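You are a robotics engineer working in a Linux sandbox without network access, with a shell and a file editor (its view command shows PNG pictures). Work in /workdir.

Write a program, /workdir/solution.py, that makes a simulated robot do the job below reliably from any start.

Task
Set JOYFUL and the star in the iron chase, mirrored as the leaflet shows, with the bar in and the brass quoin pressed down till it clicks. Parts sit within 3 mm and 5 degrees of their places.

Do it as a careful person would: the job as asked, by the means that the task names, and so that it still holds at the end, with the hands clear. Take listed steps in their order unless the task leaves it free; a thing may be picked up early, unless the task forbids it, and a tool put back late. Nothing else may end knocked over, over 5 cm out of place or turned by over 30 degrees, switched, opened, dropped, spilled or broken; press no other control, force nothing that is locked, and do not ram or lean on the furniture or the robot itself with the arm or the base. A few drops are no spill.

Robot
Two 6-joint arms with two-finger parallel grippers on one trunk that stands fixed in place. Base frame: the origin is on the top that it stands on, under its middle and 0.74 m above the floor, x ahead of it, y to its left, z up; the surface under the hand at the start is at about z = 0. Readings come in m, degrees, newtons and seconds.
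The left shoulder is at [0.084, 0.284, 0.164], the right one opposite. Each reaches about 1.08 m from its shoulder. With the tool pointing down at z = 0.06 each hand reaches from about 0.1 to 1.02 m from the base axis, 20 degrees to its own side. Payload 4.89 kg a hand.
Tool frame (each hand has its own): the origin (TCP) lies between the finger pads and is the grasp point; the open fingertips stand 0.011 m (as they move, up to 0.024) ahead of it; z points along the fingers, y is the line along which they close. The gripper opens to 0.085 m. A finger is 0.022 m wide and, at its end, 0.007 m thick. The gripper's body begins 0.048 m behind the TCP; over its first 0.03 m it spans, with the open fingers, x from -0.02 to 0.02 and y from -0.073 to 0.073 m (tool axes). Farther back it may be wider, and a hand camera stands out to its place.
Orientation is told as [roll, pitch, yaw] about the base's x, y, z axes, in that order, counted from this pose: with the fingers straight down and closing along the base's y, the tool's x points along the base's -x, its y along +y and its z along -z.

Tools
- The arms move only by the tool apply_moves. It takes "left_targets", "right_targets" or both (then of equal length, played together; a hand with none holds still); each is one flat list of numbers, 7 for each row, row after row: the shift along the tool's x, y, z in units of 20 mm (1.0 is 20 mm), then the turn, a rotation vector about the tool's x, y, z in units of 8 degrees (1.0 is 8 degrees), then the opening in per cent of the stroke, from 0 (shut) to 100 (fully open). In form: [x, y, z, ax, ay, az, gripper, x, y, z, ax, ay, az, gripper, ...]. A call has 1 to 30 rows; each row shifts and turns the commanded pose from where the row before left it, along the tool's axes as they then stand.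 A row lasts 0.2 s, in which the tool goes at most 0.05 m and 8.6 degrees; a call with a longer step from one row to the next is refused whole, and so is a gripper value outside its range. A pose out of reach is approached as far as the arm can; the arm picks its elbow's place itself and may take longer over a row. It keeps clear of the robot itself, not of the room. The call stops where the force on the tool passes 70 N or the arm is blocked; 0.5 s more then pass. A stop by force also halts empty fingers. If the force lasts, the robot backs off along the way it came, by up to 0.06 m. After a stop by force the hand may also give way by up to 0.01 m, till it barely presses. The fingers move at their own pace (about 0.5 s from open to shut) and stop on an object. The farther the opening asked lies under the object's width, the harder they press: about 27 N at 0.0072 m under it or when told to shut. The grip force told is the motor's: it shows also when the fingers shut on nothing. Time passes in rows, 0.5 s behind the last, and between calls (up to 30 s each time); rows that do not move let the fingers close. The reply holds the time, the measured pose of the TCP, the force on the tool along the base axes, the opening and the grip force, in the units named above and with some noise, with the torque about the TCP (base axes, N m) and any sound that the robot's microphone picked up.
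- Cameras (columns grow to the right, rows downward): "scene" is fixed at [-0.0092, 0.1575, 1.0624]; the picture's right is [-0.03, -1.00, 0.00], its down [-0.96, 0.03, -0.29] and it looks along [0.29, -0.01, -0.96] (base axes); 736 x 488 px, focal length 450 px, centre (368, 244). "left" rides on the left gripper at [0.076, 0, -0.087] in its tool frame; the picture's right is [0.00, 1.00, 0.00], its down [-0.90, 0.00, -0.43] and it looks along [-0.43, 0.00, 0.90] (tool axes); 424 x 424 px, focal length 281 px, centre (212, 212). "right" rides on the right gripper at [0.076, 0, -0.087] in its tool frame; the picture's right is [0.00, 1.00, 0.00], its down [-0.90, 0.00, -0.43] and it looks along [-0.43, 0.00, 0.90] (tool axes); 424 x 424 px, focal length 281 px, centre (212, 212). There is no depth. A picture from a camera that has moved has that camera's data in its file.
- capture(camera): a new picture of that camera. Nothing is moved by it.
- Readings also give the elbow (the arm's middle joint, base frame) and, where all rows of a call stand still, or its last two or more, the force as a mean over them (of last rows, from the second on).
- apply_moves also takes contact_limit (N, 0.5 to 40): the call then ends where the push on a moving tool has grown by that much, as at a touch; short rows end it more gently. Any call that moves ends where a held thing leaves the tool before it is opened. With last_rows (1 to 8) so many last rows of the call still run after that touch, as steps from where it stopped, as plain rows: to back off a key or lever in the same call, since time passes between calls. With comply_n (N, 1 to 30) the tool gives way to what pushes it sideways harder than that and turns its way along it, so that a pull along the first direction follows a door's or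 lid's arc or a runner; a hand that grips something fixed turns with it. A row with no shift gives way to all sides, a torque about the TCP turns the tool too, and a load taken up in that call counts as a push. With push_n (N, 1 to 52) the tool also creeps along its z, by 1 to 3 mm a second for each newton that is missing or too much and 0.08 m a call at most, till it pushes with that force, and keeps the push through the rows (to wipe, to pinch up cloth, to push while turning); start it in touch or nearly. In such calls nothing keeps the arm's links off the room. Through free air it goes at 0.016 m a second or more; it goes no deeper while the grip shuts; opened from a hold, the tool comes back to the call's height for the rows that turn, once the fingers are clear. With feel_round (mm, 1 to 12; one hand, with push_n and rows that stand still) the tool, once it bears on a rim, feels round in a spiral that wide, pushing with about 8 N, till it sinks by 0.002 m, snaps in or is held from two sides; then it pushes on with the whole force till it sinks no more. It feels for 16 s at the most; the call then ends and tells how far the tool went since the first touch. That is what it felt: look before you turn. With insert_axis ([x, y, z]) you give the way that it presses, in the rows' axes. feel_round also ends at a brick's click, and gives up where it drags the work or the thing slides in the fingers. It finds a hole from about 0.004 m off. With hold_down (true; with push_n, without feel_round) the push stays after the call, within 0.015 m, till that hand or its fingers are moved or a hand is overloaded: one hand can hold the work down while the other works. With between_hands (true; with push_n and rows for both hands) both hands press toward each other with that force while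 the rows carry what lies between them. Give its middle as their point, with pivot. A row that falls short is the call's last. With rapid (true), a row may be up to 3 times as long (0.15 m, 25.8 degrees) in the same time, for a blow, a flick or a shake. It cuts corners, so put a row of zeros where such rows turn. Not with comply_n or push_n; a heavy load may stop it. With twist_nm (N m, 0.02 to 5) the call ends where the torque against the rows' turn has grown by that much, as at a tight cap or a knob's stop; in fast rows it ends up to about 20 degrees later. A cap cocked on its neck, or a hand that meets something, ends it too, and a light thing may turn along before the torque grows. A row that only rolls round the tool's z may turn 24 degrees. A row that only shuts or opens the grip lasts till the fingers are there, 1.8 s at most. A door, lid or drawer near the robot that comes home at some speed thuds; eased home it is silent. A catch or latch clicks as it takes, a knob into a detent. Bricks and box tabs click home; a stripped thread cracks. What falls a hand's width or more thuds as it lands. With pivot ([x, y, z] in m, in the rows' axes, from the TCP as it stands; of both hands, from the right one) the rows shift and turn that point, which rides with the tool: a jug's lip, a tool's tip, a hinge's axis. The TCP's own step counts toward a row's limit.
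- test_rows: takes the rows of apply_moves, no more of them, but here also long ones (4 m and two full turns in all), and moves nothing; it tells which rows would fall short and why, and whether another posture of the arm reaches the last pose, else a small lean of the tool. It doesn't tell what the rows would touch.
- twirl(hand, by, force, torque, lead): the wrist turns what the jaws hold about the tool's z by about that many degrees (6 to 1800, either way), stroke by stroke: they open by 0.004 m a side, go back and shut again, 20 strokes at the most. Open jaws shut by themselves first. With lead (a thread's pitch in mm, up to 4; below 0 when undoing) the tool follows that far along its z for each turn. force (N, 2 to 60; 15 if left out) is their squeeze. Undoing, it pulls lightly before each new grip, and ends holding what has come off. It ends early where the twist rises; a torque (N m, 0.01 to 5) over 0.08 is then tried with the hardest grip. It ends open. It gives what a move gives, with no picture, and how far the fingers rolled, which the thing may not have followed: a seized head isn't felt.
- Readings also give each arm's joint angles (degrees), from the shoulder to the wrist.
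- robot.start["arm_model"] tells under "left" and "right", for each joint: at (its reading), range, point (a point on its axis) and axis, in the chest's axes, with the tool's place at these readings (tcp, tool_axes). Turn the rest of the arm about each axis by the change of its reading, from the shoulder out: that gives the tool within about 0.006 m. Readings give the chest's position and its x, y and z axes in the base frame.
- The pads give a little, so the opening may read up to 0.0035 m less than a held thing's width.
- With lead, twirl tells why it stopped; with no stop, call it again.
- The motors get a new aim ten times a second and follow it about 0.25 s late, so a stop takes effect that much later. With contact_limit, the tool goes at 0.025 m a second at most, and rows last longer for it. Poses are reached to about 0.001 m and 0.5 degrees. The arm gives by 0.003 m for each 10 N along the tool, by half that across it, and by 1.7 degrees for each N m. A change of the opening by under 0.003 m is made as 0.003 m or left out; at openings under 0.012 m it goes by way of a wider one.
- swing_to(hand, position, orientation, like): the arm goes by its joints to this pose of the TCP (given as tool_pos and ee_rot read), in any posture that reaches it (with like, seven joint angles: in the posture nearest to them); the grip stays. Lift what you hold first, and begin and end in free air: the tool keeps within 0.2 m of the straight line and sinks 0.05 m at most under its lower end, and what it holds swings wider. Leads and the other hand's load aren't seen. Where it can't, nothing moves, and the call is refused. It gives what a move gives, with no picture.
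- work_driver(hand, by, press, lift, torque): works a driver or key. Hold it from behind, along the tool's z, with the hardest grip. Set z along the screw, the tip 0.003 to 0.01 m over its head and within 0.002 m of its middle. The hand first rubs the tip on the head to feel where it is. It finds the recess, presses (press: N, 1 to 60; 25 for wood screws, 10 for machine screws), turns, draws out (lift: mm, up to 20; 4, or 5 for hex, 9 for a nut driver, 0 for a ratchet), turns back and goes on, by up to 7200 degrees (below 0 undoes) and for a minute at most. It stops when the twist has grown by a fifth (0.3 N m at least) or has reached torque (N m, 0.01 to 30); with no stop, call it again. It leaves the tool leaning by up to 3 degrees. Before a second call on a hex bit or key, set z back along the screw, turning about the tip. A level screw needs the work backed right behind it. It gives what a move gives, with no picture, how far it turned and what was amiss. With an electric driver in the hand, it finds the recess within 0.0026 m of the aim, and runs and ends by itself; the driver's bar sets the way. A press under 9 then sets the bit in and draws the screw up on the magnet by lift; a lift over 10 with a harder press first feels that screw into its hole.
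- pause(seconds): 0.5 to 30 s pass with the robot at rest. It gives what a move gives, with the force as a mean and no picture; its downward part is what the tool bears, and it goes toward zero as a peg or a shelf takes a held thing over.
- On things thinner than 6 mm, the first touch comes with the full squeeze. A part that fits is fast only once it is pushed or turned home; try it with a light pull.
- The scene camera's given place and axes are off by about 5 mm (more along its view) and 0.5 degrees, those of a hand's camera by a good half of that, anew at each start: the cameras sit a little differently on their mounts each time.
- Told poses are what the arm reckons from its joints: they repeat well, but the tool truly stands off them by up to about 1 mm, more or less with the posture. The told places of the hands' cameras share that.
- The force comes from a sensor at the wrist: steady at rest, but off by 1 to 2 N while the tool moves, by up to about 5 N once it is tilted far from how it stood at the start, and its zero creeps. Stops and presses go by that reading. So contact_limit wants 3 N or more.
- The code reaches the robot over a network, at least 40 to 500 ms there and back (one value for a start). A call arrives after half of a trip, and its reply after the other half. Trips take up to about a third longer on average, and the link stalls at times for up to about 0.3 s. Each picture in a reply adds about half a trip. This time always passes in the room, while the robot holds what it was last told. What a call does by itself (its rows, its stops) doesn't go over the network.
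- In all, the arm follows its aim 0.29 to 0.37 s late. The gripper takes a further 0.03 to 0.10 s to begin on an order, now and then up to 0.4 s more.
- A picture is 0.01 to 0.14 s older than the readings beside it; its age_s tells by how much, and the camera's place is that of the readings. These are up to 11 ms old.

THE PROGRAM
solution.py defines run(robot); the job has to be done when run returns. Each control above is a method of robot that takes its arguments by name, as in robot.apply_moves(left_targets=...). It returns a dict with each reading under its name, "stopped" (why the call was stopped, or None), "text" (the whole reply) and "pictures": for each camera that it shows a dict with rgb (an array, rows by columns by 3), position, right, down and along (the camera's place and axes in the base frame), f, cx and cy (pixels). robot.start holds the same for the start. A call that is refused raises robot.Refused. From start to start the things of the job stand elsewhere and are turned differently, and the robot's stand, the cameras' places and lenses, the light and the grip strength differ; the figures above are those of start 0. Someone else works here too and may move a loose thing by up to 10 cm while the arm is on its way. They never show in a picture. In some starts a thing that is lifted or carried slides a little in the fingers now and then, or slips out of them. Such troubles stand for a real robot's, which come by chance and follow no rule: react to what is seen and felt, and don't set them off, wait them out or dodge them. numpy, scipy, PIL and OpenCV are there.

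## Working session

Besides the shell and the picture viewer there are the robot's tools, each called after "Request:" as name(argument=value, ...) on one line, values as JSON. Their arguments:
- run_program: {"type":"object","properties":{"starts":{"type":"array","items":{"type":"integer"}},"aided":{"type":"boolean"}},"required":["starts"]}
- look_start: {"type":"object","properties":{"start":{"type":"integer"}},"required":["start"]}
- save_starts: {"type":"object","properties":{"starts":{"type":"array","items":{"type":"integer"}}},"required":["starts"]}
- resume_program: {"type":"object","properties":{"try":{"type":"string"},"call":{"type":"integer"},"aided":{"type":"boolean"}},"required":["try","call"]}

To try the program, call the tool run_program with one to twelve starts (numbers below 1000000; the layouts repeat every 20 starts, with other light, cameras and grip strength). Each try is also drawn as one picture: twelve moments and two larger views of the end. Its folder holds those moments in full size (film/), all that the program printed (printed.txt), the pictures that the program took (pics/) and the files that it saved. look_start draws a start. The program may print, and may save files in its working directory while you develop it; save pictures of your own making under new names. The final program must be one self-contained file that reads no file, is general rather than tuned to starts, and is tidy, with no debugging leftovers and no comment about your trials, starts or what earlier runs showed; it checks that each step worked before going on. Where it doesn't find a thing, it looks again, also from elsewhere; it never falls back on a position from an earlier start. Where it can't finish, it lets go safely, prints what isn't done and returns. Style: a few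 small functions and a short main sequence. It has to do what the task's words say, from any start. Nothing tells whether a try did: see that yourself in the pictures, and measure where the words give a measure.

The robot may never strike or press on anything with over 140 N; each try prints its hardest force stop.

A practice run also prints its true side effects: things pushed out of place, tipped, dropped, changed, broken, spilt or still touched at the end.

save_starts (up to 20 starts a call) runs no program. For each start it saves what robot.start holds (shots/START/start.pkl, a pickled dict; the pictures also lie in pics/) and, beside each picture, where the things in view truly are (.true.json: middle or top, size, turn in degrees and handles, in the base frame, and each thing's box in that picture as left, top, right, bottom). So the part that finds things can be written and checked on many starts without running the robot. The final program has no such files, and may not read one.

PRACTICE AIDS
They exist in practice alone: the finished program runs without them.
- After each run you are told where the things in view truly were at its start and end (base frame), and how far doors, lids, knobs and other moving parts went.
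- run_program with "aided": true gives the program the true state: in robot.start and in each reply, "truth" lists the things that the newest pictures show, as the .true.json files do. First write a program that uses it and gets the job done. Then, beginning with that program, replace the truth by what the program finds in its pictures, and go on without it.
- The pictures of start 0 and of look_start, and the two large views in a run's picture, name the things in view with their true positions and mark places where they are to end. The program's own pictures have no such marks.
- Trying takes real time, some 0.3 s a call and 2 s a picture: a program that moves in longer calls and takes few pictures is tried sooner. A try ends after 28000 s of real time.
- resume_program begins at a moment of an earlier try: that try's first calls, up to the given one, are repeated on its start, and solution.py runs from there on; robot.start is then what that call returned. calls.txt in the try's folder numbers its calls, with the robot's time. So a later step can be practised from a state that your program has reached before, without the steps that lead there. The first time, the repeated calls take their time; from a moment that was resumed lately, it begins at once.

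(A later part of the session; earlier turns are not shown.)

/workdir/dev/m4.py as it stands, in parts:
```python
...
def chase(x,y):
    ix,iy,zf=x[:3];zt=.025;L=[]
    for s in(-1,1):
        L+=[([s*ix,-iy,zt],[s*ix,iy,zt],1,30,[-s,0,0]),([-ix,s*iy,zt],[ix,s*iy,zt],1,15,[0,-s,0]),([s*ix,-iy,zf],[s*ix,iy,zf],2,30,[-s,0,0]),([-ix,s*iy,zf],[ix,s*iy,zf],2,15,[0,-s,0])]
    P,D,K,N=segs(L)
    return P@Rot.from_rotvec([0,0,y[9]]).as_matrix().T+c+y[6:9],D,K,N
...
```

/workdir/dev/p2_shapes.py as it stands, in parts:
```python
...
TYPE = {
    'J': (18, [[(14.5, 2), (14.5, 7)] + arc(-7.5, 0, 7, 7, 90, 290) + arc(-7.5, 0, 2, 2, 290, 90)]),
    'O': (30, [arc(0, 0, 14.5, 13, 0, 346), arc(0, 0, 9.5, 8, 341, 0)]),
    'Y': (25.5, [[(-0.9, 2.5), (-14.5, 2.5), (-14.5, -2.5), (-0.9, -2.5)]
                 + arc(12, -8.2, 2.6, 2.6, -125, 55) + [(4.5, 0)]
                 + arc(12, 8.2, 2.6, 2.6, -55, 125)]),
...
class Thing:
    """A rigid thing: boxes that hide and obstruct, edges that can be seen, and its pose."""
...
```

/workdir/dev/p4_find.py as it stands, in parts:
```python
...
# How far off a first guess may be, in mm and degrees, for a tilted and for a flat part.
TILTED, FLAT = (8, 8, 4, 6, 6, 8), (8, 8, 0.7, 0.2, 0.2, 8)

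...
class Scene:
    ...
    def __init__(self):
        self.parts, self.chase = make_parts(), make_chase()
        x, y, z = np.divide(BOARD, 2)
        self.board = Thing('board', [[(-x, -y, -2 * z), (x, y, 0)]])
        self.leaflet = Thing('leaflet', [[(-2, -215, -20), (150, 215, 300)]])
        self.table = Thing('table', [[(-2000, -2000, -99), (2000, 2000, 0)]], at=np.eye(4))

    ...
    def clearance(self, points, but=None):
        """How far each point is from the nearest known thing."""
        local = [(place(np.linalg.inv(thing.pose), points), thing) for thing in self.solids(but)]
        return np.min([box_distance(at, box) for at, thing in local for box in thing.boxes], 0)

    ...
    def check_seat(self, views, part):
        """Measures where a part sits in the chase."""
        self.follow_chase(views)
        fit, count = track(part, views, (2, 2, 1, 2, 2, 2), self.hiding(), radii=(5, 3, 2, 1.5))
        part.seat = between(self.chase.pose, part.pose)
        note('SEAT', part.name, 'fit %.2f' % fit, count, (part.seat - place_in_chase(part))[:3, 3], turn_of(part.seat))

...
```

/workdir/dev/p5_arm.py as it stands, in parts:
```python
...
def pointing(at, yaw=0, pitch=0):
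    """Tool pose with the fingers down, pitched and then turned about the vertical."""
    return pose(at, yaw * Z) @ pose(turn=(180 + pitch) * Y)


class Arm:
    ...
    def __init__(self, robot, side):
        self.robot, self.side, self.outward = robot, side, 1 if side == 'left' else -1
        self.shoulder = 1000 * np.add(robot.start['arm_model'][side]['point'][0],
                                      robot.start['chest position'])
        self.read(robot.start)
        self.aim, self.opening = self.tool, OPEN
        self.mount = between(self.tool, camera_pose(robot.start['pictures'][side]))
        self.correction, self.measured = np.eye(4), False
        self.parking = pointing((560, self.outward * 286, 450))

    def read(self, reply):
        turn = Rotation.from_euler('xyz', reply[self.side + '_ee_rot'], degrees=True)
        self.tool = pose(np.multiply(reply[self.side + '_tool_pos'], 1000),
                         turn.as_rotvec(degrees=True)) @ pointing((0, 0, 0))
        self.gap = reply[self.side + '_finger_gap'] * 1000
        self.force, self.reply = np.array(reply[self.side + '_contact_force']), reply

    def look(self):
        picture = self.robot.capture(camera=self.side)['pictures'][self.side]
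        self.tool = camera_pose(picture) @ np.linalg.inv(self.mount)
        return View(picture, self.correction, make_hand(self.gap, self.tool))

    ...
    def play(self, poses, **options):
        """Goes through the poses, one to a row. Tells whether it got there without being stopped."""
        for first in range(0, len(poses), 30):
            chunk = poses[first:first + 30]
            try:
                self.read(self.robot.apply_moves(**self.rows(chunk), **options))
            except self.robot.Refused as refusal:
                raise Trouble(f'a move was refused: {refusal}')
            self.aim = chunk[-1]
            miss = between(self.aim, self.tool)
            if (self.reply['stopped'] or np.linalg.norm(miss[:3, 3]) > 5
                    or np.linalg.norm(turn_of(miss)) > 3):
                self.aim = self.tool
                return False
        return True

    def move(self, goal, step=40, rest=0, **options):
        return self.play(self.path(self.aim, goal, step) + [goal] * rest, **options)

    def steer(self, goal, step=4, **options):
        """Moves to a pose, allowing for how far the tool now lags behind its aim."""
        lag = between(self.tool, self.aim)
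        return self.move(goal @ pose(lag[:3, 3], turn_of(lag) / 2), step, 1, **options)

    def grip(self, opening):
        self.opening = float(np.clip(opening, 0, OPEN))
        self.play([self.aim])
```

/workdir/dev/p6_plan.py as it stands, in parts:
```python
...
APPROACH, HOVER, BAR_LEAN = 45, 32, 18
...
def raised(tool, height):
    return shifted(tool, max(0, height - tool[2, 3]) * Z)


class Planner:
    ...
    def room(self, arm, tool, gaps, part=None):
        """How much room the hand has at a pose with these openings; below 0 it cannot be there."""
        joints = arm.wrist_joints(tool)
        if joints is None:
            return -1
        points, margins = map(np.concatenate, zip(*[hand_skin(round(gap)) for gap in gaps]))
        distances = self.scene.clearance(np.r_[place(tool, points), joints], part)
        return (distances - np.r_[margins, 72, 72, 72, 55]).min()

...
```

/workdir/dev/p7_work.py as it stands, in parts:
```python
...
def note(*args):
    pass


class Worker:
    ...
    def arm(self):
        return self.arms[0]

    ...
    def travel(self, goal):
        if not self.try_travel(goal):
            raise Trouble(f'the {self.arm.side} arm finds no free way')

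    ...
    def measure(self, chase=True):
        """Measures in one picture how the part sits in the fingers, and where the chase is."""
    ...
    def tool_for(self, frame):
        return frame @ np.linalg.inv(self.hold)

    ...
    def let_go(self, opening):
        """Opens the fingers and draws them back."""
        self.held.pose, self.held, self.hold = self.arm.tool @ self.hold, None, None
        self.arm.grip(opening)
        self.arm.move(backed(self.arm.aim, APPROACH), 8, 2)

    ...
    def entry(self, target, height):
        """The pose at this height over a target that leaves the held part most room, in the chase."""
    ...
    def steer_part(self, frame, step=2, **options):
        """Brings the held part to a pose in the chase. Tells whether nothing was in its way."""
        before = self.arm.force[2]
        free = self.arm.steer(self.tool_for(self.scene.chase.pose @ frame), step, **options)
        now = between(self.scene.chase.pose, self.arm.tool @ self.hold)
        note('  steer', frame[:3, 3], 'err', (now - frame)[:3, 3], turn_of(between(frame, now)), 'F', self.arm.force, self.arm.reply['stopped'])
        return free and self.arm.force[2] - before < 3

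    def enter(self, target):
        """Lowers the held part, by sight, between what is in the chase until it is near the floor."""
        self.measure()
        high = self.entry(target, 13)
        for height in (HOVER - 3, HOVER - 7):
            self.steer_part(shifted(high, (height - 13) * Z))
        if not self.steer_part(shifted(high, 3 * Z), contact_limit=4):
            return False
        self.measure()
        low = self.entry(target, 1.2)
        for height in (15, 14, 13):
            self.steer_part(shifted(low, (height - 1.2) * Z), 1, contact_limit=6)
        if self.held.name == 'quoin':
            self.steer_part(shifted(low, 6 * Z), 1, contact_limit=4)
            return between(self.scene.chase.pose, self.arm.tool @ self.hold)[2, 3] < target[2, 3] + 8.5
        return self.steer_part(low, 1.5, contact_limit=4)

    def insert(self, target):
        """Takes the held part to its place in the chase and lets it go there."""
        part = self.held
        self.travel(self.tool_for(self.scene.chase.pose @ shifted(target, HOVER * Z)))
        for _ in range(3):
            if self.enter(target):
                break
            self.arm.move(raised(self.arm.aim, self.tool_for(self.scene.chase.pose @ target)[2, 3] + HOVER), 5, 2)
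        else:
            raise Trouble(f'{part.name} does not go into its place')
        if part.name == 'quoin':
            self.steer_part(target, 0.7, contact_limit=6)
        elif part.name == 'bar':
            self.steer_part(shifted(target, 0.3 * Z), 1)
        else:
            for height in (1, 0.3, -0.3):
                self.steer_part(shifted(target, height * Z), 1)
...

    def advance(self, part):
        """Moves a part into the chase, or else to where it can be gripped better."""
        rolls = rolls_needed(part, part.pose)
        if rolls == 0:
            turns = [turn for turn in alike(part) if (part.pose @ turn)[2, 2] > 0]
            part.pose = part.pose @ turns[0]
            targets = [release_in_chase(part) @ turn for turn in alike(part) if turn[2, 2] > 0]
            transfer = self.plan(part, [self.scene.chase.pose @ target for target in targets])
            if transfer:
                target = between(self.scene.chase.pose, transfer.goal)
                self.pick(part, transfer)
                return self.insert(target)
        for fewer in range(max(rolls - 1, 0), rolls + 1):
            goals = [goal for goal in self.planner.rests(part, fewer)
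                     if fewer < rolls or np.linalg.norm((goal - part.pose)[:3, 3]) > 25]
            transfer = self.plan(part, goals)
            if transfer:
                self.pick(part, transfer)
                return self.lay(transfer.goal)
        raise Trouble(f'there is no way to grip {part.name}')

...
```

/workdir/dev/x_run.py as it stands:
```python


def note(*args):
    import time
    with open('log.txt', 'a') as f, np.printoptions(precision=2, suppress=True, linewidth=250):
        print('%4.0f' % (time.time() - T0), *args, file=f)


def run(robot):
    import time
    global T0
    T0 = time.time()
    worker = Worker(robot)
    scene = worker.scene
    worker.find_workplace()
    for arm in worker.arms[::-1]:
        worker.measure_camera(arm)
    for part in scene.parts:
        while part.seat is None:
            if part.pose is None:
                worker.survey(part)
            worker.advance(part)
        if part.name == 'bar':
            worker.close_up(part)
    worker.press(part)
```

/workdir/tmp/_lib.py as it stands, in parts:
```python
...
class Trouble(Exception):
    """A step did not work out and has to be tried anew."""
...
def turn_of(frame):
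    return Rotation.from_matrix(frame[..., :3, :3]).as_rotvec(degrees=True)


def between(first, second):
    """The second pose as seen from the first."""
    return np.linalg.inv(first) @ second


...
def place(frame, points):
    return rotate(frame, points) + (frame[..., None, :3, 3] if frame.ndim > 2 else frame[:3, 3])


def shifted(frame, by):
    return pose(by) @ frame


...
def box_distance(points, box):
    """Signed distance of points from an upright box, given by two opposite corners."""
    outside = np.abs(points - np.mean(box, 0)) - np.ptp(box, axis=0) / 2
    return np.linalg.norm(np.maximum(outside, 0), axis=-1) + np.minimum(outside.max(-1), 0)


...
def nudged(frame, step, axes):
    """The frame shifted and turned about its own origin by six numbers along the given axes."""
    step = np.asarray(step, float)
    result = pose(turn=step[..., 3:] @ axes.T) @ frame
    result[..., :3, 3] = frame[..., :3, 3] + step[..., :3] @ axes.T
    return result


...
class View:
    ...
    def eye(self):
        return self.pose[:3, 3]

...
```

View /workdir/tmp/a.png

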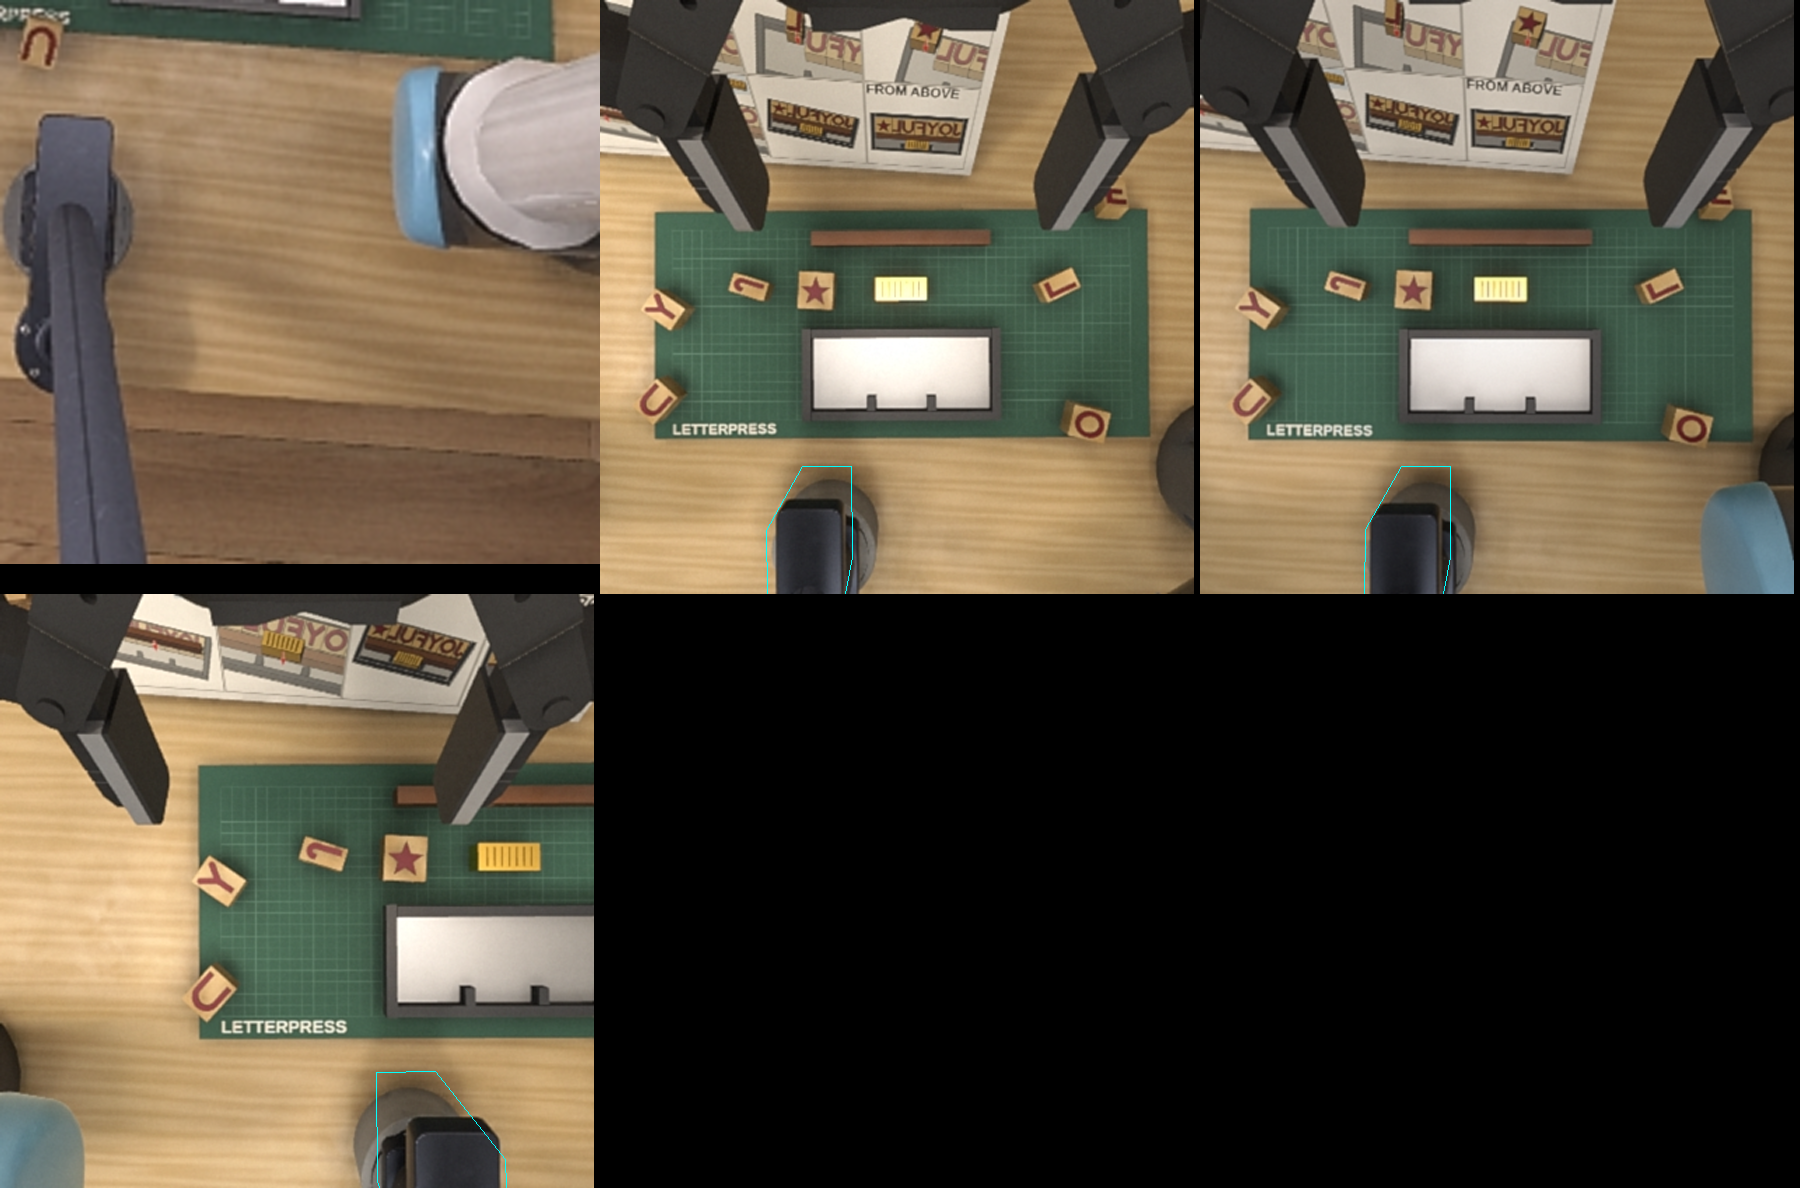

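```bash
cd /workdir && export OMP_NUM_THREADS=1
python - <<'E'
s=open('dev/p5_arm.py').read()
a=s.index("    def steer");b=s.index("    def grip")
s=s[:a]+'''    def steer(self, goal, step=4, **options):
        """Moves as near to a pose as the motors' steps of 1 mm and half a degree allow."""
        turn = np.round(turn_of(goal @ np.linalg.inv(self.tool)) * 2) / 2
        shift = np.round((goal - self.tool)[:3, 3])
        return self.move(nudged(self.aim, np.r_[shift, turn], np.eye(3)), step, 1, **options)

'''+s[b:]
s=s.replace('''                self.aim = self.tool
                return False
''','''                note('SHORT', miss[:3, 3], self.force, self.reply['stopped'], self.reply['text'][:0] if self.reply['stopped'] else self.reply['text'])
                self.aim = self.tool
                return False
''')
s=s.replace('''        self.parking = pointing((560, self.outward * 286, 450))
''','''        self.parking = pointing((560, self.outward * 286, 450))
        self.other_arm = [(10, -self.outward * 215, 100), (155, -self.outward * 490, 660)]
''')
open('dev/p5_arm.py','w').write(s)
s=open('dev/p2_shapes.py').read()
s+='''
# The table with the robot's post, the bracket and the foot of the post, and the feet of the arms.
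STAND_BOXES = [[(-2000, -2000, -99), (2000, 2000, 0)], [(-25, -25, 0), (25, 25, 1100)],
               [(-60, -29, 0), (70, 29, 135)], [(-50, -50, 0), (50, 50, 20)],
               [(-15, 345, 0), (135, 495, 100)], [(-15, -495, 0), (135, -345, 100)]]
'''
open('dev/p2_shapes.py','w').write(s)
s=open('dev/p4_find.py').read()
s=s.replace("Thing('table', [[(-2000, -2000, -99), (2000, 2000, 0)]], at=np.eye(4))","Thing('table', STAND_BOXES, at=np.eye(4))")
s=s.replace("(8, 8, 0.7, 0.2, 0.2, 8)","(8, 8, 0.05, 0.05, 0.05, 8)")
open('dev/p4_find.py','w').write(s)
s=open('dev/p6_plan.py').read()
s=s.replace('''        distances = self.scene.clearance(np.r_[place(tool, points), joints], part)
''','''        points = np.r_[place(tool, points), joints]
        distances = np.minimum(self.scene.clearance(points, part), box_distance(points, arm.other_arm))
''')
open('dev/p6_plan.py','w').write(s)
s=open('dev/p7_work.py').read()
a=s.index("    def enter(");b=s.index("    def advance")
s=s[:a]+'''    def enter(self, target):
        """Lowers the held part, by sight, between what is in the chase until it is near the floor."""
        self.measure()
        high = self.entry(target, 13)
        self.steer_part(shifted(high, (HOVER - 5 - 13) * Z))
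        if not self.steer_part(shifted(high, 3 * Z), contact_limit=4):
            return False
        self.measure()
        low = self.entry(target, 3)
        self.steer_part(shifted(low, 11 * Z), 1, contact_limit=6)
        if self.held.name == 'quoin':
            self.steer_part(shifted(low, 4 * Z), 1, contact_limit=4)
            return between(self.scene.chase.pose, self.arm.tool @ self.hold)[2, 3] < target[2, 3] + 8.5
        return self.steer_part(low, 1.5, contact_limit=4)

    def insert(self, target):
        """Takes the held part to its place in the chase and lets it go there."""
        part = self.held
        self.travel(self.tool_for(self.scene.chase.pose @ shifted(target, HOVER * Z)))
        for _ in range(3):
            if self.enter(target):
                break
            self.arm.move(raised(self.arm.aim, self.tool_for(self.scene.chase.pose @ target)[2, 3] + HOVER), 5, 2)
        else:
            raise Trouble(f'{part.name} does not go into its place')
        if part.name in TYPE:
            self.steer_part(shifted(target, 2.5 * Z), 1)
        self.arm.move(shifted(self.arm.aim, -(10 if part.name == 'quoin' else 5) * Z), 0.6, contact_limit=4)
        note('  touch', (between(self.scene.chase.pose, self.arm.tool @ self.hold) - target)[:3, 3], self.arm.force)
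        self.let_go(self.arm.gap + (6 if part.name == 'bar' else 10))
        self.scene.check_seat([self.arm.look()], part)

'''+s[b:]
open('dev/p7_work.py','w').write(s)
E
bash dev/build.sh dev/x_run.py
```

```text
1341 solution.py
```

Request:
run_program(starts=[1])

```text
start 1: the program ran to its end; ended at 507 s after 304 calls; force stops 0; side effects: none; picture: runs/013_start1/film.png
truly, at the start (base frame, m): letter j block middle [0.366, 0.07, 0.02], turned 32.0 degrees; letter o block middle [0.227, -0.286, 0.02], turned -90.0 degrees; letter y block middle [0.139, 0.092, 0.018], turned -123.0 degrees; letter f block middle [0.322, -0.321, 0.02], turned 59.0 degrees; letter u block middle [0.135, 0.029, 0.017], turned 80.0 degrees; letter l block middle [0.362, -0.242, 0.02], turned 66.0 degrees; star block middle [0.308, 0.01, 0.02], turned 107.0 degrees; spacing bar middle [0.329, -0.125, 0.017], turned -61.0 degrees; brass quoin middle [0.358, 0.01, 0.019], turned 80.0 degrees; greeting in type leaflet middle [0.538, -0.1, 0.133], turned -95.0 degrees; envelope pack middle [0.57, 0.365, 0.01], turned -83.0 degrees
truly, at the end (base frame, m): letter j block middle [0.234, -0.207, 0.025], turned -90.0 degrees; letter o block middle [0.234, -0.183, 0.025], turned -90.0 degrees; letter y block middle [0.234, -0.155, 0.025], turned -90.0 degrees; letter f block middle [0.234, -0.13, 0.025], turned -90.0 degrees; letter u block middle [0.234, -0.105, 0.025], turned -90.0 degrees; letter l block middle [0.234, -0.08, 0.025], turned -90.0 degrees; star block middle [0.234, -0.053, 0.025], turned -90.0 degrees; spacing bar middle [0.209, -0.125, 0.022], turned -90.0 degrees; brass quoin middle [0.19, -0.125, 0.024], turned 90.0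 degrees; iron chase middle [0.215, -0.125, 0.017], turned -90.0 degrees; letterpress board middle [0.265, -0.125, 0.004], turned -90.0 degrees; greeting in type leaflet middle [0.538, -0.1, 0.133], turned -95.0 degrees; envelope pack middle [0.57, 0.365, 0.01], turned -83.0 degrees
```

```bash
cd /workdir && cat $(ls -d runs/* | tail -1)/log.txt | sed 's/stopped in row.*/STOP/; s/  */ /g' | cut -c1-200
```

```text
 20 mount left 0.8466898954703833 [ 215.12 -125.54 13.07] -0.13420307620742494
 32 mount right 0.8244575936883629 [ 214.87 -125.34 13.83] -0.08913398648303683
 41 survey J:[366. 69. 19.]122/0/0.86 O:[ 227. -287. 19.]180/0/0.78 Y:[140. 91. 18.]-36/20/0.68 F:[ 322. -323. 19.]149/0/0.80 U:[135. 28. 17.]169/18/0.63 L:[ 362. -244. 19.]156/0/0.84 star:[308. 9. 19
 46 pick J right hold [-0. 0. 27.78] lean 0 open 32.0 like 0.83 moved [-1.25 0.21 0.01] [-0. -0.01 -0.12]
 49 gap 18.1 18.0
 54 chase fit 0.78 123 [ 214.89 -124.62 13.88] -0.23 moved [0.02 0.72 0.05]
 55 in hand J fit 0.71 moved [-0.34 -0.05 -0.94] [ 0.15 -1.01 -0.22]
 56 steer [ 16.9 -80.25 37.65] err [-0.59 -0.7 -0.02] [-0.27 -0.05 -0.09] F [0.5 0. 0. ] None
 57 steer [ 16.9 -80.25 26.65] err [ 0.46 0.44 -0.12] [ 0.23 0.05 -0.1 ] F [-0.1 -0.1 0.2] None
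 58 chase fit 0.85 104 [ 214.57 -124.83 13.88] -0.07 moved [-0.32 -0.21 0. ]
 58 in hand J fit 0.71 moved [-0.02 -0. 0.01] [ 0.1 -0.06 -0.1 ]
 59 steer [ 16.6 -80. 24.65] err [-0.07 1.02 -0.43] [-0.17 -0.11 0.15] F [ 0.3 -0.1 0. ] None
 61 steer [ 16.6 -80. 13.65] err [-0.02 -0.68 -0.03] [-0.17 -0.01 0.15] F [ 0. -0.5 0.1] None
 62 steer [ 18.35 -81.85 13.15] err [0.68 0.37 0.47] [-0.17 -0.11 0.15] F [-0.7 -0.2 -0.6] None
 63 SHORT [ 0.83 0.11 -3.2 ] [-0.4 -0.6 1. ] STOP
 63 touch [0.39 0.37 0.07] [-0.4 -0.6 1. ]
 66 chase fit 0.85 135 [ 214.89 -124.67 14.12] -0.10 moved [0.31 0.16 0.24]
 66 SEAT J fit 0.90 81 [-0.02 0.34 0.53] [-0.1 -1.01 0.11]
 69 pick O right hold [-2.5 0. 28.93] lean 15 open 50.0 like 0.69 moved [-0.34 0.62 0.01] [-0. -0. -0.46]
 72 gap 35.9 36.0
 76 chase fit 0.83 103 [ 214.59 -125.67 14.25] -0.23 moved [-0.3 -1. 0.12]
 76 in hand O fit 0.67 moved [-0. -0.05 -1.94] [-0.73 0.03 -0.26]
 77 steer [ 16.9 -55.45 37.65] err [ 0.6 1.61 -0.31] [-0.42 -0.05 -0.16] F [0.1 0. 0.7] None
 79 steer [ 16.9 -55.45 26.65] err [0.01 0.38 0.03] [ 0.08 -0.05 -0.16] F [ 0.3 -0.4 0. ] None
 79 chase fit 0.73 97 [ 214.44 -125.34 14.17] -0.18 moved [-0.15 0.33 -0.07]
 79 in hand O fit 0.67 moved [ 0.01 0.01 -0.07] [-0.1 0.02 -0.11]
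 81 steer [ 16.6 -55.55 24.65] err [0.45 0.12 0.13] [ 0.48 -0.03 0.19] F [ 0. -0.1 -0.6] None
 82 steer [ 16.6 -55.55 13.65] err [-0.15 0.54 -0.22] [-0.02 -0.03 0.19] F [ 0. 0. -0.6] None
 83 steer [ 18.35 -57.7 13.15] err [0.21 0.7 0.08] [-0.02 -0.03 0.19] F [0.1 0.2 0.1] None
 85 SHORT [-0.16 0.16 -3.07] [-0.3 1.1 0.2] STOP
 85 touch [0.41 0.8 0.88] [-0.3 1.1 0.2]
 88 chase fit 0.84 145 [ 214.29 -125.43 14.1 ] -0.01 moved [-0.15 -0.09 -0.07]
 88 SEAT O fit 0.87 79 [-0.19 0.58 1.05] [ -0.43 1.18 -179.94]
 100 pick Y left hold [ 0. 0. 28.93] lean 18 open 50.0 like 0.65 moved [0.4 0. 0.42] [-1.51 -0.72 -0.19]
 103 gap 35.9 36.0
 108 chase fit 0.76 131 [ 215.53 -125.17 13.69] -0.22 moved [ 1.24 0.27 -0.41]
 109 in hand Y fit 0.57 moved [ 0.48 0.19 -2.43] [-2.09 -0.33 -0.29]
 110 steer [ 16.9 -27.4 37.65] err [-0.03 -0.75 -0.28] [-0.08 0.04 -0.16] F [ 0. 0.2 -0.9] None
 111 steer [ 16.9 -27.4 26.65] err [-0.13 0.65 -0.18] [-0.08 0.04 -0.16] F [ 0. 0.9 -0.8] None
 112 chase fit 0.68 185 [ 215.91 -125.33 13.91] -0.21 moved [ 0.38 -0.16 0.23]
 112 in hand Y fit 0.53 moved [-0.11 -0.06 0.37] [ 0.63 -0.06 -0.17]
 113 steer [ 16.6 -27.4 24.65] err [-0.12 0.28 0.3 ] [ 0.05 -0.02 0.26] F [-0.7 0.9 -0.7] None
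 114 steer [ 16.6 -27.4 13.65] err [-0.77 0.27 1.4 ] [ 0.05 -0.02 -0.24] F [-0.2 0.7 0.4] None
 116 steer [ 18.35 -29.8 13.15] err [-1.06 1.47 -0.22] [ 0.25 0.08 -0.27] F [-2. 6.5 2. ] None
 117 SHORT [ 1.62 -1.5 -4.99] [-0.7 4.9 1.2] STOP
 117 touch [-1.07 1.47 2.36] [-0.7 4.9 1.2]
 120 chase fit 0.70 269 [ 215.97 -125.39 13.86] -0.21 moved [ 0.06 -0.07 -0.06]
 120 SEAT Y fit 0.69 97 [-0.69 1.72 1.3 ] [-2.3 0.28 0.3 ]
 124 pick F left hold [-2.5 0. 26.55] lean 0 open 50.0 like 0.79 moved [0.49 1.99 0.02] [-0.01 0. 0.49]
 127 gap 35.9 36.0
 133 chase fit 0.62 249 [ 215.8 -124.18 14.07] -0.14 moved [-0.17 1.22 0.21]
 133 in hand F fit 0.61 moved [ 0.19 -0.02 -1.84] [-1.85 0.04 0.04]
 135 steer [17.25 -1.9 37.65] err [-0.27 0.79 -0.05] [-0.05 0.22 -0.02] F [-0.1 -0.2 -0.4] None
 136 steer [17.25 -1.9 26.65] err [-0.17 0.49 0.55] [-0.05 0.22 -0.02] F [-0.5 -0.2 0.2] None
 136 chase fit 0.58 272 [ 215.73 -125.61 13.89] -0.15 moved [-0.07 -1.44 -0.18]
 137 in hand F fit 0.66 moved [ 0.38 -0.03 -0.61] [-0.1 0.13 -0.04]
 138 steer [16.6 -1.9 24.65] err [-0.46 -0.12 0.55] [-0.14 -0.15 0.03] F [ 0.4 -0.1 0.5] None
 140 steer [16.6 -1.9 13.65] err [ 0.64 0.39 -0.95] [-0.14 -0.15 0.03] F [ 0. -0.2 -0.3] None
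 141 steer [18.35 -5.4 13.15] err [-1. 1.13 -0.25] [-0.04 -0.15 0.03] F [-0.6 3.1 0.7] None
 143 SHORT [-0.47 -0.09 -4.69] [-0.9 4.1 0.7] STOP
 143 touch [-0.8 0.97 2.05] [-0.9 4.1 0.7]
 145 chase fit 0.63 368 [ 215.74 -125.65 13.77] -0.09 moved [ 0.01 -0.04 -0.12]
 145 SEAT F fit 0.81 82 [-0.21 1.08 1.17] [-1.42 0.33 0.1 ]
 157 pick U left hold [-0. 0. 23.45] lean 15 open 42.0 like 0.64 moved [ 0.37 -0.18 -0.19] [ 0.31 -2.19 -0.08]
 160 gap 28.1 28.0
 165 in hand U fit 0.64 moved [-0.99 0.03 -0.65] [0.22 3.64 0.08]
 168 SHORT [-2.13 1.04 -2.48] [-0.2 2.6 0.9] STOP
 174 pick U left hold [-0. 0. 26.55] lean 0 open 50.0 like 0.67 moved [ 0.8 -1.68 -0.02] [-0.01 -0. -0.52]
 177 gap 35.9 36.0
 182 chase fit 0.62 297 [ 215.78 -125.75 13.67] -0.12 moved [ 0.04 -0.1 -0.1 ]
 182 in hand U fit 0.57 moved [-1.87 0.07 1.51] [-0.56 -0.16 -0.27]
 184 steer [16.9 23.45 37.65] err [-0.22 1.17 -0.4 ] [ 0.19 -0.28 -0.16] F [0.2 0. 0.3] None
 185 steer [16.9 23.45 26.65] err [-0.56 0.17 -0.5 ] [ 0.19 0.22 -0.15] F [ 0.6 -0.4 0.3] None
 185 chase fit 0.54 230 [ 215.74 -125.69 13.76] -0.13 moved [-0.04 0.06 0.09]
 186 in hand U fit 0.56 moved [ 0.61 0.02 -0.45] [-6.5 -0.06 0.02]
 187 steer [16.6 23.45 24.65] err [-1.6 -0.18 -0.69] [ 0.19 0.19 -0.1 ] F [ 0.6 -0.4 -0.2] None
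 189 steer [16.6 23.45 13.65] err [0.71 0.03 0.91] [ 0.19 0.19 -0.1 ] F [ 0.1 -1.1 0.1] None
 190 steer [18.35 20.25 13.15] err [-0.74 1.37 1.42] [0.49 0.39 0.03] F [-1.1 3.4 1. ] None
 191 SHORT [ 1.41 -0.6 -5.79] [0.4 3.5 0.6] STOP
 191 touch [-0.64 1.13 1.92] [0.4 3.5 0.6]
 194 chase fit 0.64 386 [ 215.64 -125.62 13.91] -0.12 moved [-0.1 0.07 0.14]
 194 SEAT U fit 0.79 106 [-0.08 3.02 0.77] [-1.27 0.39 -0.32]
 200 pick L left hold [-2.5 0. 28.93] lean 15 open 50.0 like 0.66 moved [0.05 1.44 0.01] [-0.01 0. 0.68]
 203 gap 35.9 36.0
 210 chase fit 0.66 332 [ 215.75 -125.4 14.16] -0.20 moved [0.11 0.22 0.25]
 210 in hand L fit 0.66 moved [-0.39 -0.07 -0.92] [-2.28 -0.15 -0.09]
 211 steer [17.25 48.15 37.65] err [-0.87 0.48 0.08] [ 0.03 -0.17 0.01] F [0.7 0. 0.1] None
 213 steer [17.25 48.15 26.65] err [0.23 0.19 0.48] [ 0.03 -0.17 0.01] F [-0.3 0.7 0.3] None
 213 chase fit 0.62 353 [ 215.73 -125.24 14.1 ] -0.21 moved [-0.03 0.16 -0.05]
 213 in hand L fit 0.60 moved [ 0.73 0.11 -1.46] [-1.14 0.11 -0.03]
 215 steer [17.25 48.15 24.65] err [-0.69 0.72 -1.14] [-0.1 0.05 -0.03] F [0.1 0.8 0.3] None
 217 steer [17.25 48.15 13.65] err [-0.68 -0.38 0.86] [-0.1 0.05 -0.03] F [0. 0.9 0.4] None
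 218 steer [18.35 44.65 13.15] err [-0.7 1.01 -0.16] [0.09 0.34 0.01] F [-3.3 3.7 0.6] None
 220 SHORT [-1.03 -0.42 -4.21] [-3.4 3.6 1.7] STOP
 220 touch [-0.66 1.01 1.84] [-3.4 3.6 1.7]
 222 chase fit 0.65 448 [ 215.55 -125.75 14.22] -0.20 moved [-0.18 -0.51 0.11]
 222 SEAT L fit 0.78 73 [-0.04 1.37 0.9 ] [-1.37 0.17 -0.2 ]
 227 pick star left hold [-0. 0. 28.55] lean 0 open 50.0 like 0.84 moved [0.33 0.12 0.02] [-0.02 -0. -0.18]
 230 gap 35.9 36.0
 236 chase fit 0.62 239 [ 215.62 -125.56 14.16] -0.28 moved [ 0.07 0.18 -0.06]
 236 in hand star fit 0.71 moved [-0.7 0.04 -0.41] [-0.85 0.06 0.18]
 238 steer [17. 75.5 37.65] err [-0.9 -0.08 -0.5 ] [-0.35 0.35 0.17] F [ 0.1 -0.2 -0.5] None
 239 steer [17. 75.5 26.65] err [0.19 0.22 0.69] [ 0.25 -0.05 0.16] F [ 0.1 -0.5 0.3] None
 239 chase fit 0.50 174 [ 215.47 -125.46 14.23] -0.20 moved [-0.14 0.1 0.07]
 240 in hand star fit 0.73 moved [ 0.02 0.03 -0.13] [-0.14 -0.18 -0.13]
 241 steer [17.3 73.75 24.65] err [-0.86 1.05 -0.55] [ 0.51 0.26 -0.04] F [ 0.5 0.8 -0.6] None
 243 steer [17.3 73.75 13.65] err [ 0.43 -1.03 1.66] [ 0.11 -0.34 -0.05] F [-0.1 0.1 -0.3] None
 244 steer [18.35 72.95 13.15] err [-0.25 -0.38 -0.04] [ 0.01 0.36 -0.03] F [-2.1 0.2 0.8] None
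 245 SHORT [-0.77 1.62 -1.08] [ 0.1 -0.3 1.2] STOP
 245 touch [-0.36 -0.28 -0.44] [ 0.1 -0.3 1.2]
 247 chase fit 0.66 383 [ 215.63 -125.43 14.2 ] -0.20 moved [ 0.15 0.03 -0.03]
 247 SEAT star fit 0.90 71 [-0.08 -0.24 -0.02] [-1.36 0.06 0.07]
 255 pick bar right hold [-0. -0. 28.4] lean 0 open 28.0 like 0.89 moved [0.31 0.07 0.01] [-0. -0. -0.1]
 257 gap 14.0 14.0
 262 chase fit 0.62 331 [ 214.06 -126.26 13.7 ] -0.33 moved [-1.57 -0.83 -0.49]
 262 in hand bar fit 0.95 moved [-0.53 0.06 -0.29] [-1.13 -0.03 -0.14]
 263 steer [-13.42 0. 37.72] err [ 1.45 0.53 -0.03] [ 0.13 0.07 -0.17] F [-0.1 0.3 -0.3] None
 265 steer [-13.42 0. 26.72] err [ 0.54 1.18 -0.23] [ 0.04 0.06 -0.14] F [-0.4 0. -0.6] None
 265 chase fit 0.59 321 [ 214.03 -126.44 13.29] -0.25 moved [-0.02 -0.17 -0.41]
 265 in hand bar fit 0.98 moved [-0.06 -0.05 -0.49] [ 0.07 0.02 -0.03]
 267 steer [-13.82 0. 24.72] err [1.27 0.53 0.27] [ 0.08 0.08 -0.25] F [-0.3 0.4 -0.3] None
 268 steer [-13.82 0. 13.72] err [0.28 0.48 0.97] [ 0.18 0.09 -0.28] F [-0.1 0.3 -0.1] None
 270 SHORT [ 0.29 0.07 -2.47] [0.3 0.2 1.5] STOP
 270 touch [-0.48 0.7 -0.02] [0.3 0.2 1.5]
 272 chase fit 0.51 479 [ 214.2 -126.27 13.48] -0.32 moved [0.16 0.16 0.19]
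 272 SEAT bar fit 0.49 71 [-6.18 -0.31 1.57] [ -0.48 -17.7 0.17]
 274 chase fit 0.57 616 [ 214.41 -126.27 13.83] -0.23 moved [0.21 0.01 0.35]
 277 squeeze 69.9 [-0.6 0.9 0.9] 0.2
 277 squeeze 64.5 [-0.7 0.8 0.4] 0.1
 283 squeeze 59.9 [-0.7 0. 3.7] 12.7
 285 chase fit 0.66 598 [ 214.29 -126.45 13.81] -0.24 moved [-0.12 -0.19 -0.02]
 285 SEAT bar fit 0.96 41 [-0.37 -0.08 0.01] [ 0.08 -0.12 -0.08]
 289 pick quoin right hold [ 2.5 0. 24.5] lean 0 open 64.0 like 0.71 moved [-0.31 -0.84 0.01] [-0. -0.01 -0.66]
 292 gap 50.0 50.0
 296 chase fit 0.58 494 [ 215.5 -126.9 14.43] -0.13 moved [ 1.21 -0.44 0.62]
 296 in hand quoin fit 0.83 moved [-2.02 -0.51 0.48] [-0. -2.38 0.11]
 297 steer [-26.85 0. 37.5 ] err [ 0.29 1.77 -0.75] [-0.11 0.03 -0.26] F [-0.8 -0.1 -1. ] None
 299 steer [-26.85 0. 26.5 ] err [ 0.4 -0.31 0.15] [-0.11 0.03 0.24] F [ 0. 0.1 -1.2] None
 299 chase fit 0.62 451 [ 215.38 -126.59 14.39] -0.16 moved [-0.12 0.3 -0.04]
 299 in hand quoin fit 0.87 moved [ 1.74 0.5 -1.9 ] [-0.09 1.34 -0.29]
 301 steer [-25.25 0. 24.5 ] err [ 0.15 1.89 -0.52] [ 0.01 -0.13 -0.02] F [ 0.1 0.2 -0.7] None
 302 steer [-25.25 0. 17.5 ] err [0.11 0.43 0.88] [-0.09 -0.23 -0.02] F [0.4 2.4 0.6] None
 304 SHORT [ 0.1 -0.23 -9.7 ] [ 0.5 0.3 -1.7] STOP
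 304 touch [-0.04 0.49 7.58] [ 0.5 0.3 -1.7]
 306 chase fit 0.68 488 [ 215.56 -126.89 14.67] -0.17 moved [ 0.19 -0.3 0.29]
 306 SEAT quoin fit 0.78 52 [ 2. -0.18 5.35] [ 3.65 -0.84 -179.36]
 312 press -8.0 29.01540965400318 [-0.6 0.1 0.4] []
 312 press -7.0 27.91546401277516 [-0.7 0.2 0.4] []
 312 press -6.0 26.915386872194944 [-0.7 -0.1 0. ] []
 313 press -5.0 25.91537911763443 [-0.5 -0.1 0.2] []
 313 press -4.0 24.815417812084902 [-0.3 0. 0.5] []
 314 press -3.0 23.715417897445164 [ 0. -0.2 0.5] []
 314 press -2.0 22.815425799446125 [ 0. -0.5 0.4] []
 315 press -1.0 21.81542587704635 [ 0.3 -0.1 1. ] []
 315 press 0.0 20.61543380232738 [0.1 0. 1. ] []
 316 press 1.0 20.515441642248156 [-0.4 -0.5 4.5] []
 317 press 2.0 20.515488083499122 [-0.7 -0.9 6.8] []
 317 press 3.0 20.41555747727883 [-1.6 1. 9.3] []
 318 press 4.0 20.315642535380043 [-1.7 -1.8 12.9] []
 319 press 5.0 20.315634703219295 [-2.6 0.4 12.3] []
 320 SHORT [-0.42 -0.19 -5.32] [-2.5 -2.6 15.4] None time: 498.7
left_tool_pos: [0.562, 0.2868, 0.4474]
left_ee_rot: [0.0, 0.3, -0.3]
left_contact_force: [0.0, -0.7, -0.9]
left_wrist_torque: [0.09, 0.0, 0.01]
left_finger_gap: 0.0459
left_grip_force: 0.1
left_joint angles: [-0.1, 3.3, 0.0, 71.7, 74.7, 90.0, -0.4]
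left_elbow: [0.0841, 0.4129, 0.5881]
right_tool_pos: [0.19, -0.127, 0.0589]
right_ee_rot: [0.0, 0.0, 0.0]
right_contact_force: [-2.5, -2.6, 15.4]
right_wrist_torque: [-0.01, 0.2, -0.06]
right_finger_gap: 0.0
right_grip_force: 20.8
right_joint angles: [41.3, -11.3, 0.0, 146.9, 135.5, 90.0, 41.3]
right_elbow: [-0.0071, -0.4701, 0.5808]
right joints allow a turn about the tool's z of: [130.0, -210.0]
chest position: [-0.0002, 0.0, 0.1641]
chest axes: [[1.0, 0.0, 0.0001], [0.0, 1.0, -0.0001], [-0.0001, 0.0001, 1.0]]
 320 press 6.0 20.315650367540798 [-2.5 -2.6 15.4] []
 323 SHORT [ 0.08 -0.39 -5.32] [-2.9 -6.8 33. ] None time: 500.9
left_tool_pos: [0.562, 0.2868, 0.4475]
left_ee_rot: [-0.1, 0.3, -0.3]
left_contact_force: [-0.4, -0.6, -0.5]
left_wrist_torque: [0.07, -0.06, 0.02]
left_finger_gap: 0.0459
left_grip_force: 0.1
left_joint angles: [-0.1, 3.3, 0.0, 71.7, 74.7, 90.0, -0.4]
left_elbow: [0.0841, 0.4129, 0.5881]
right_tool_pos: [0.1895, -0.1272, 0.0579]
right_ee_rot: [-0.1, -0.1, 0.1]
right_contact_force: [-2.9, -6.8, 33.0]
right_wrist_torque: [-0.13, 0.23, -0.01]
right_finger_gap: 0.0
right_grip_force: 21.0
right_joint angles: [41.4, -11.2, 0.0, 147.0, 135.9, 90.1, 41.4]
right_elbow: [-0.0061, -0.4692, 0.5808]
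right joints allow a turn about the tool's z of: [130.0, -210.0]
chest position: [-0.0002, 0.0, 0.1641]
chest axes: [[1.0, 0.0, 0.0002], [0.0, 1.0, -0.0001], [-0.0002, 0.0001, 1.0]]
heard: snap
 323 press 7.0 19.31544173536843 [-2.9 -6.8 33. ] []
 325 SHORT [-0.02 -0.19 -6.32] [ -5.8 -10. 50.9] None time: 503.1
left_tool_pos: [0.5619, 0.2868, 0.4475]
left_ee_rot: [-0.1, 0.3, -0.3]
left_contact_force: [-0.1, -0.9, -0.9]
left_wrist_torque: [0.11, -0.01, 0.0]
left_finger_gap: 0.0459
left_grip_force: 0.0
left_joint angles: [-0.1, 3.3, 0.0, 71.7, 74.7, 90.0, -0.4]
left_elbow: [0.0841, 0.4129, 0.5881]
right_tool_pos: [0.1896, -0.127, 0.0579]
right_ee_rot: [-0.2, -0.2, 0.0]
right_contact_force: [-5.8, -10.0, 50.9]
right_wrist_torque: [-0.23, 0.34, 0.21]
right_finger_gap: 0.0
right_grip_force: 20.9
right_joint angles: [41.6, -11.1, 0.0, 146.9, 135.9, 90.2, 41.5]
right_elbow: [-0.0061, -0.4692, 0.5808]
right joints allow a turn about the tool's z of: [130.0, -210.0]
chest position: [-0.0002, 0.0, 0.1641]
chest axes: [[1.0, 0.0, 0.0003], [0.0, 1.0, -0.0002], [-0.0003, 0.0002, 1.0]]
 325 press 8.0 19.31549600878015 [ -5.8 -10. 50.9] []
 326 SHORT [ 0.79 -0.59 17.18] [ 0.2 1. -1.2] None time: 505.5
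left_tool_pos: [0.5621, 0.2867, 0.4474]
left_ee_rot: [0.0, 0.3, -0.3]
left_contact_force: [-0.3, -0.9, -1.0]
left_wrist_torque: [0.12, -0.05, 0.01]
left_finger_gap: 0.0459
left_grip_force: 0.1
left_joint angles: [-0.1, 3.3, 0.0, 71.7, 74.7, 90.0, -0.4]
left_elbow: [0.0841, 0.4129, 0.5881]
right_tool_pos: [0.1888, -0.1274, 0.0874]
right_ee_rot: [0.4, 0.4, -0.7]
right_contact_force: [0.2, 1.0, -1.2]
right_wrist_torque: [-0.14, 0.02, -0.02]
right_finger_gap: 0.0
right_grip_force: 24.7
right_joint angles: [41.0, -16.2, 0.0, 144.4, 128.2, 89.5, 41.7]
right_elbow: [-0.034, -0.4928, 0.5721]
right joints allow a turn about the tool's z of: [130.0, -210.0]
chest position: [-0.0002, 0.0, 0.1641]
chest axes: [[1.0, 0.0, 0.0], [0.0, 1.0, 0.0], [0.0, 0.0, 1.0]]
 328 chase fit 0.50 549 [ 214.62 -125.42 14.32] -0.20 moved [-0.94 1.47 -0.36]
 328 SEAT quoin fit 0.29 57 [ 1.79 -0.06 4.4 ] [ 4.26 -1.14 -179.81]
```

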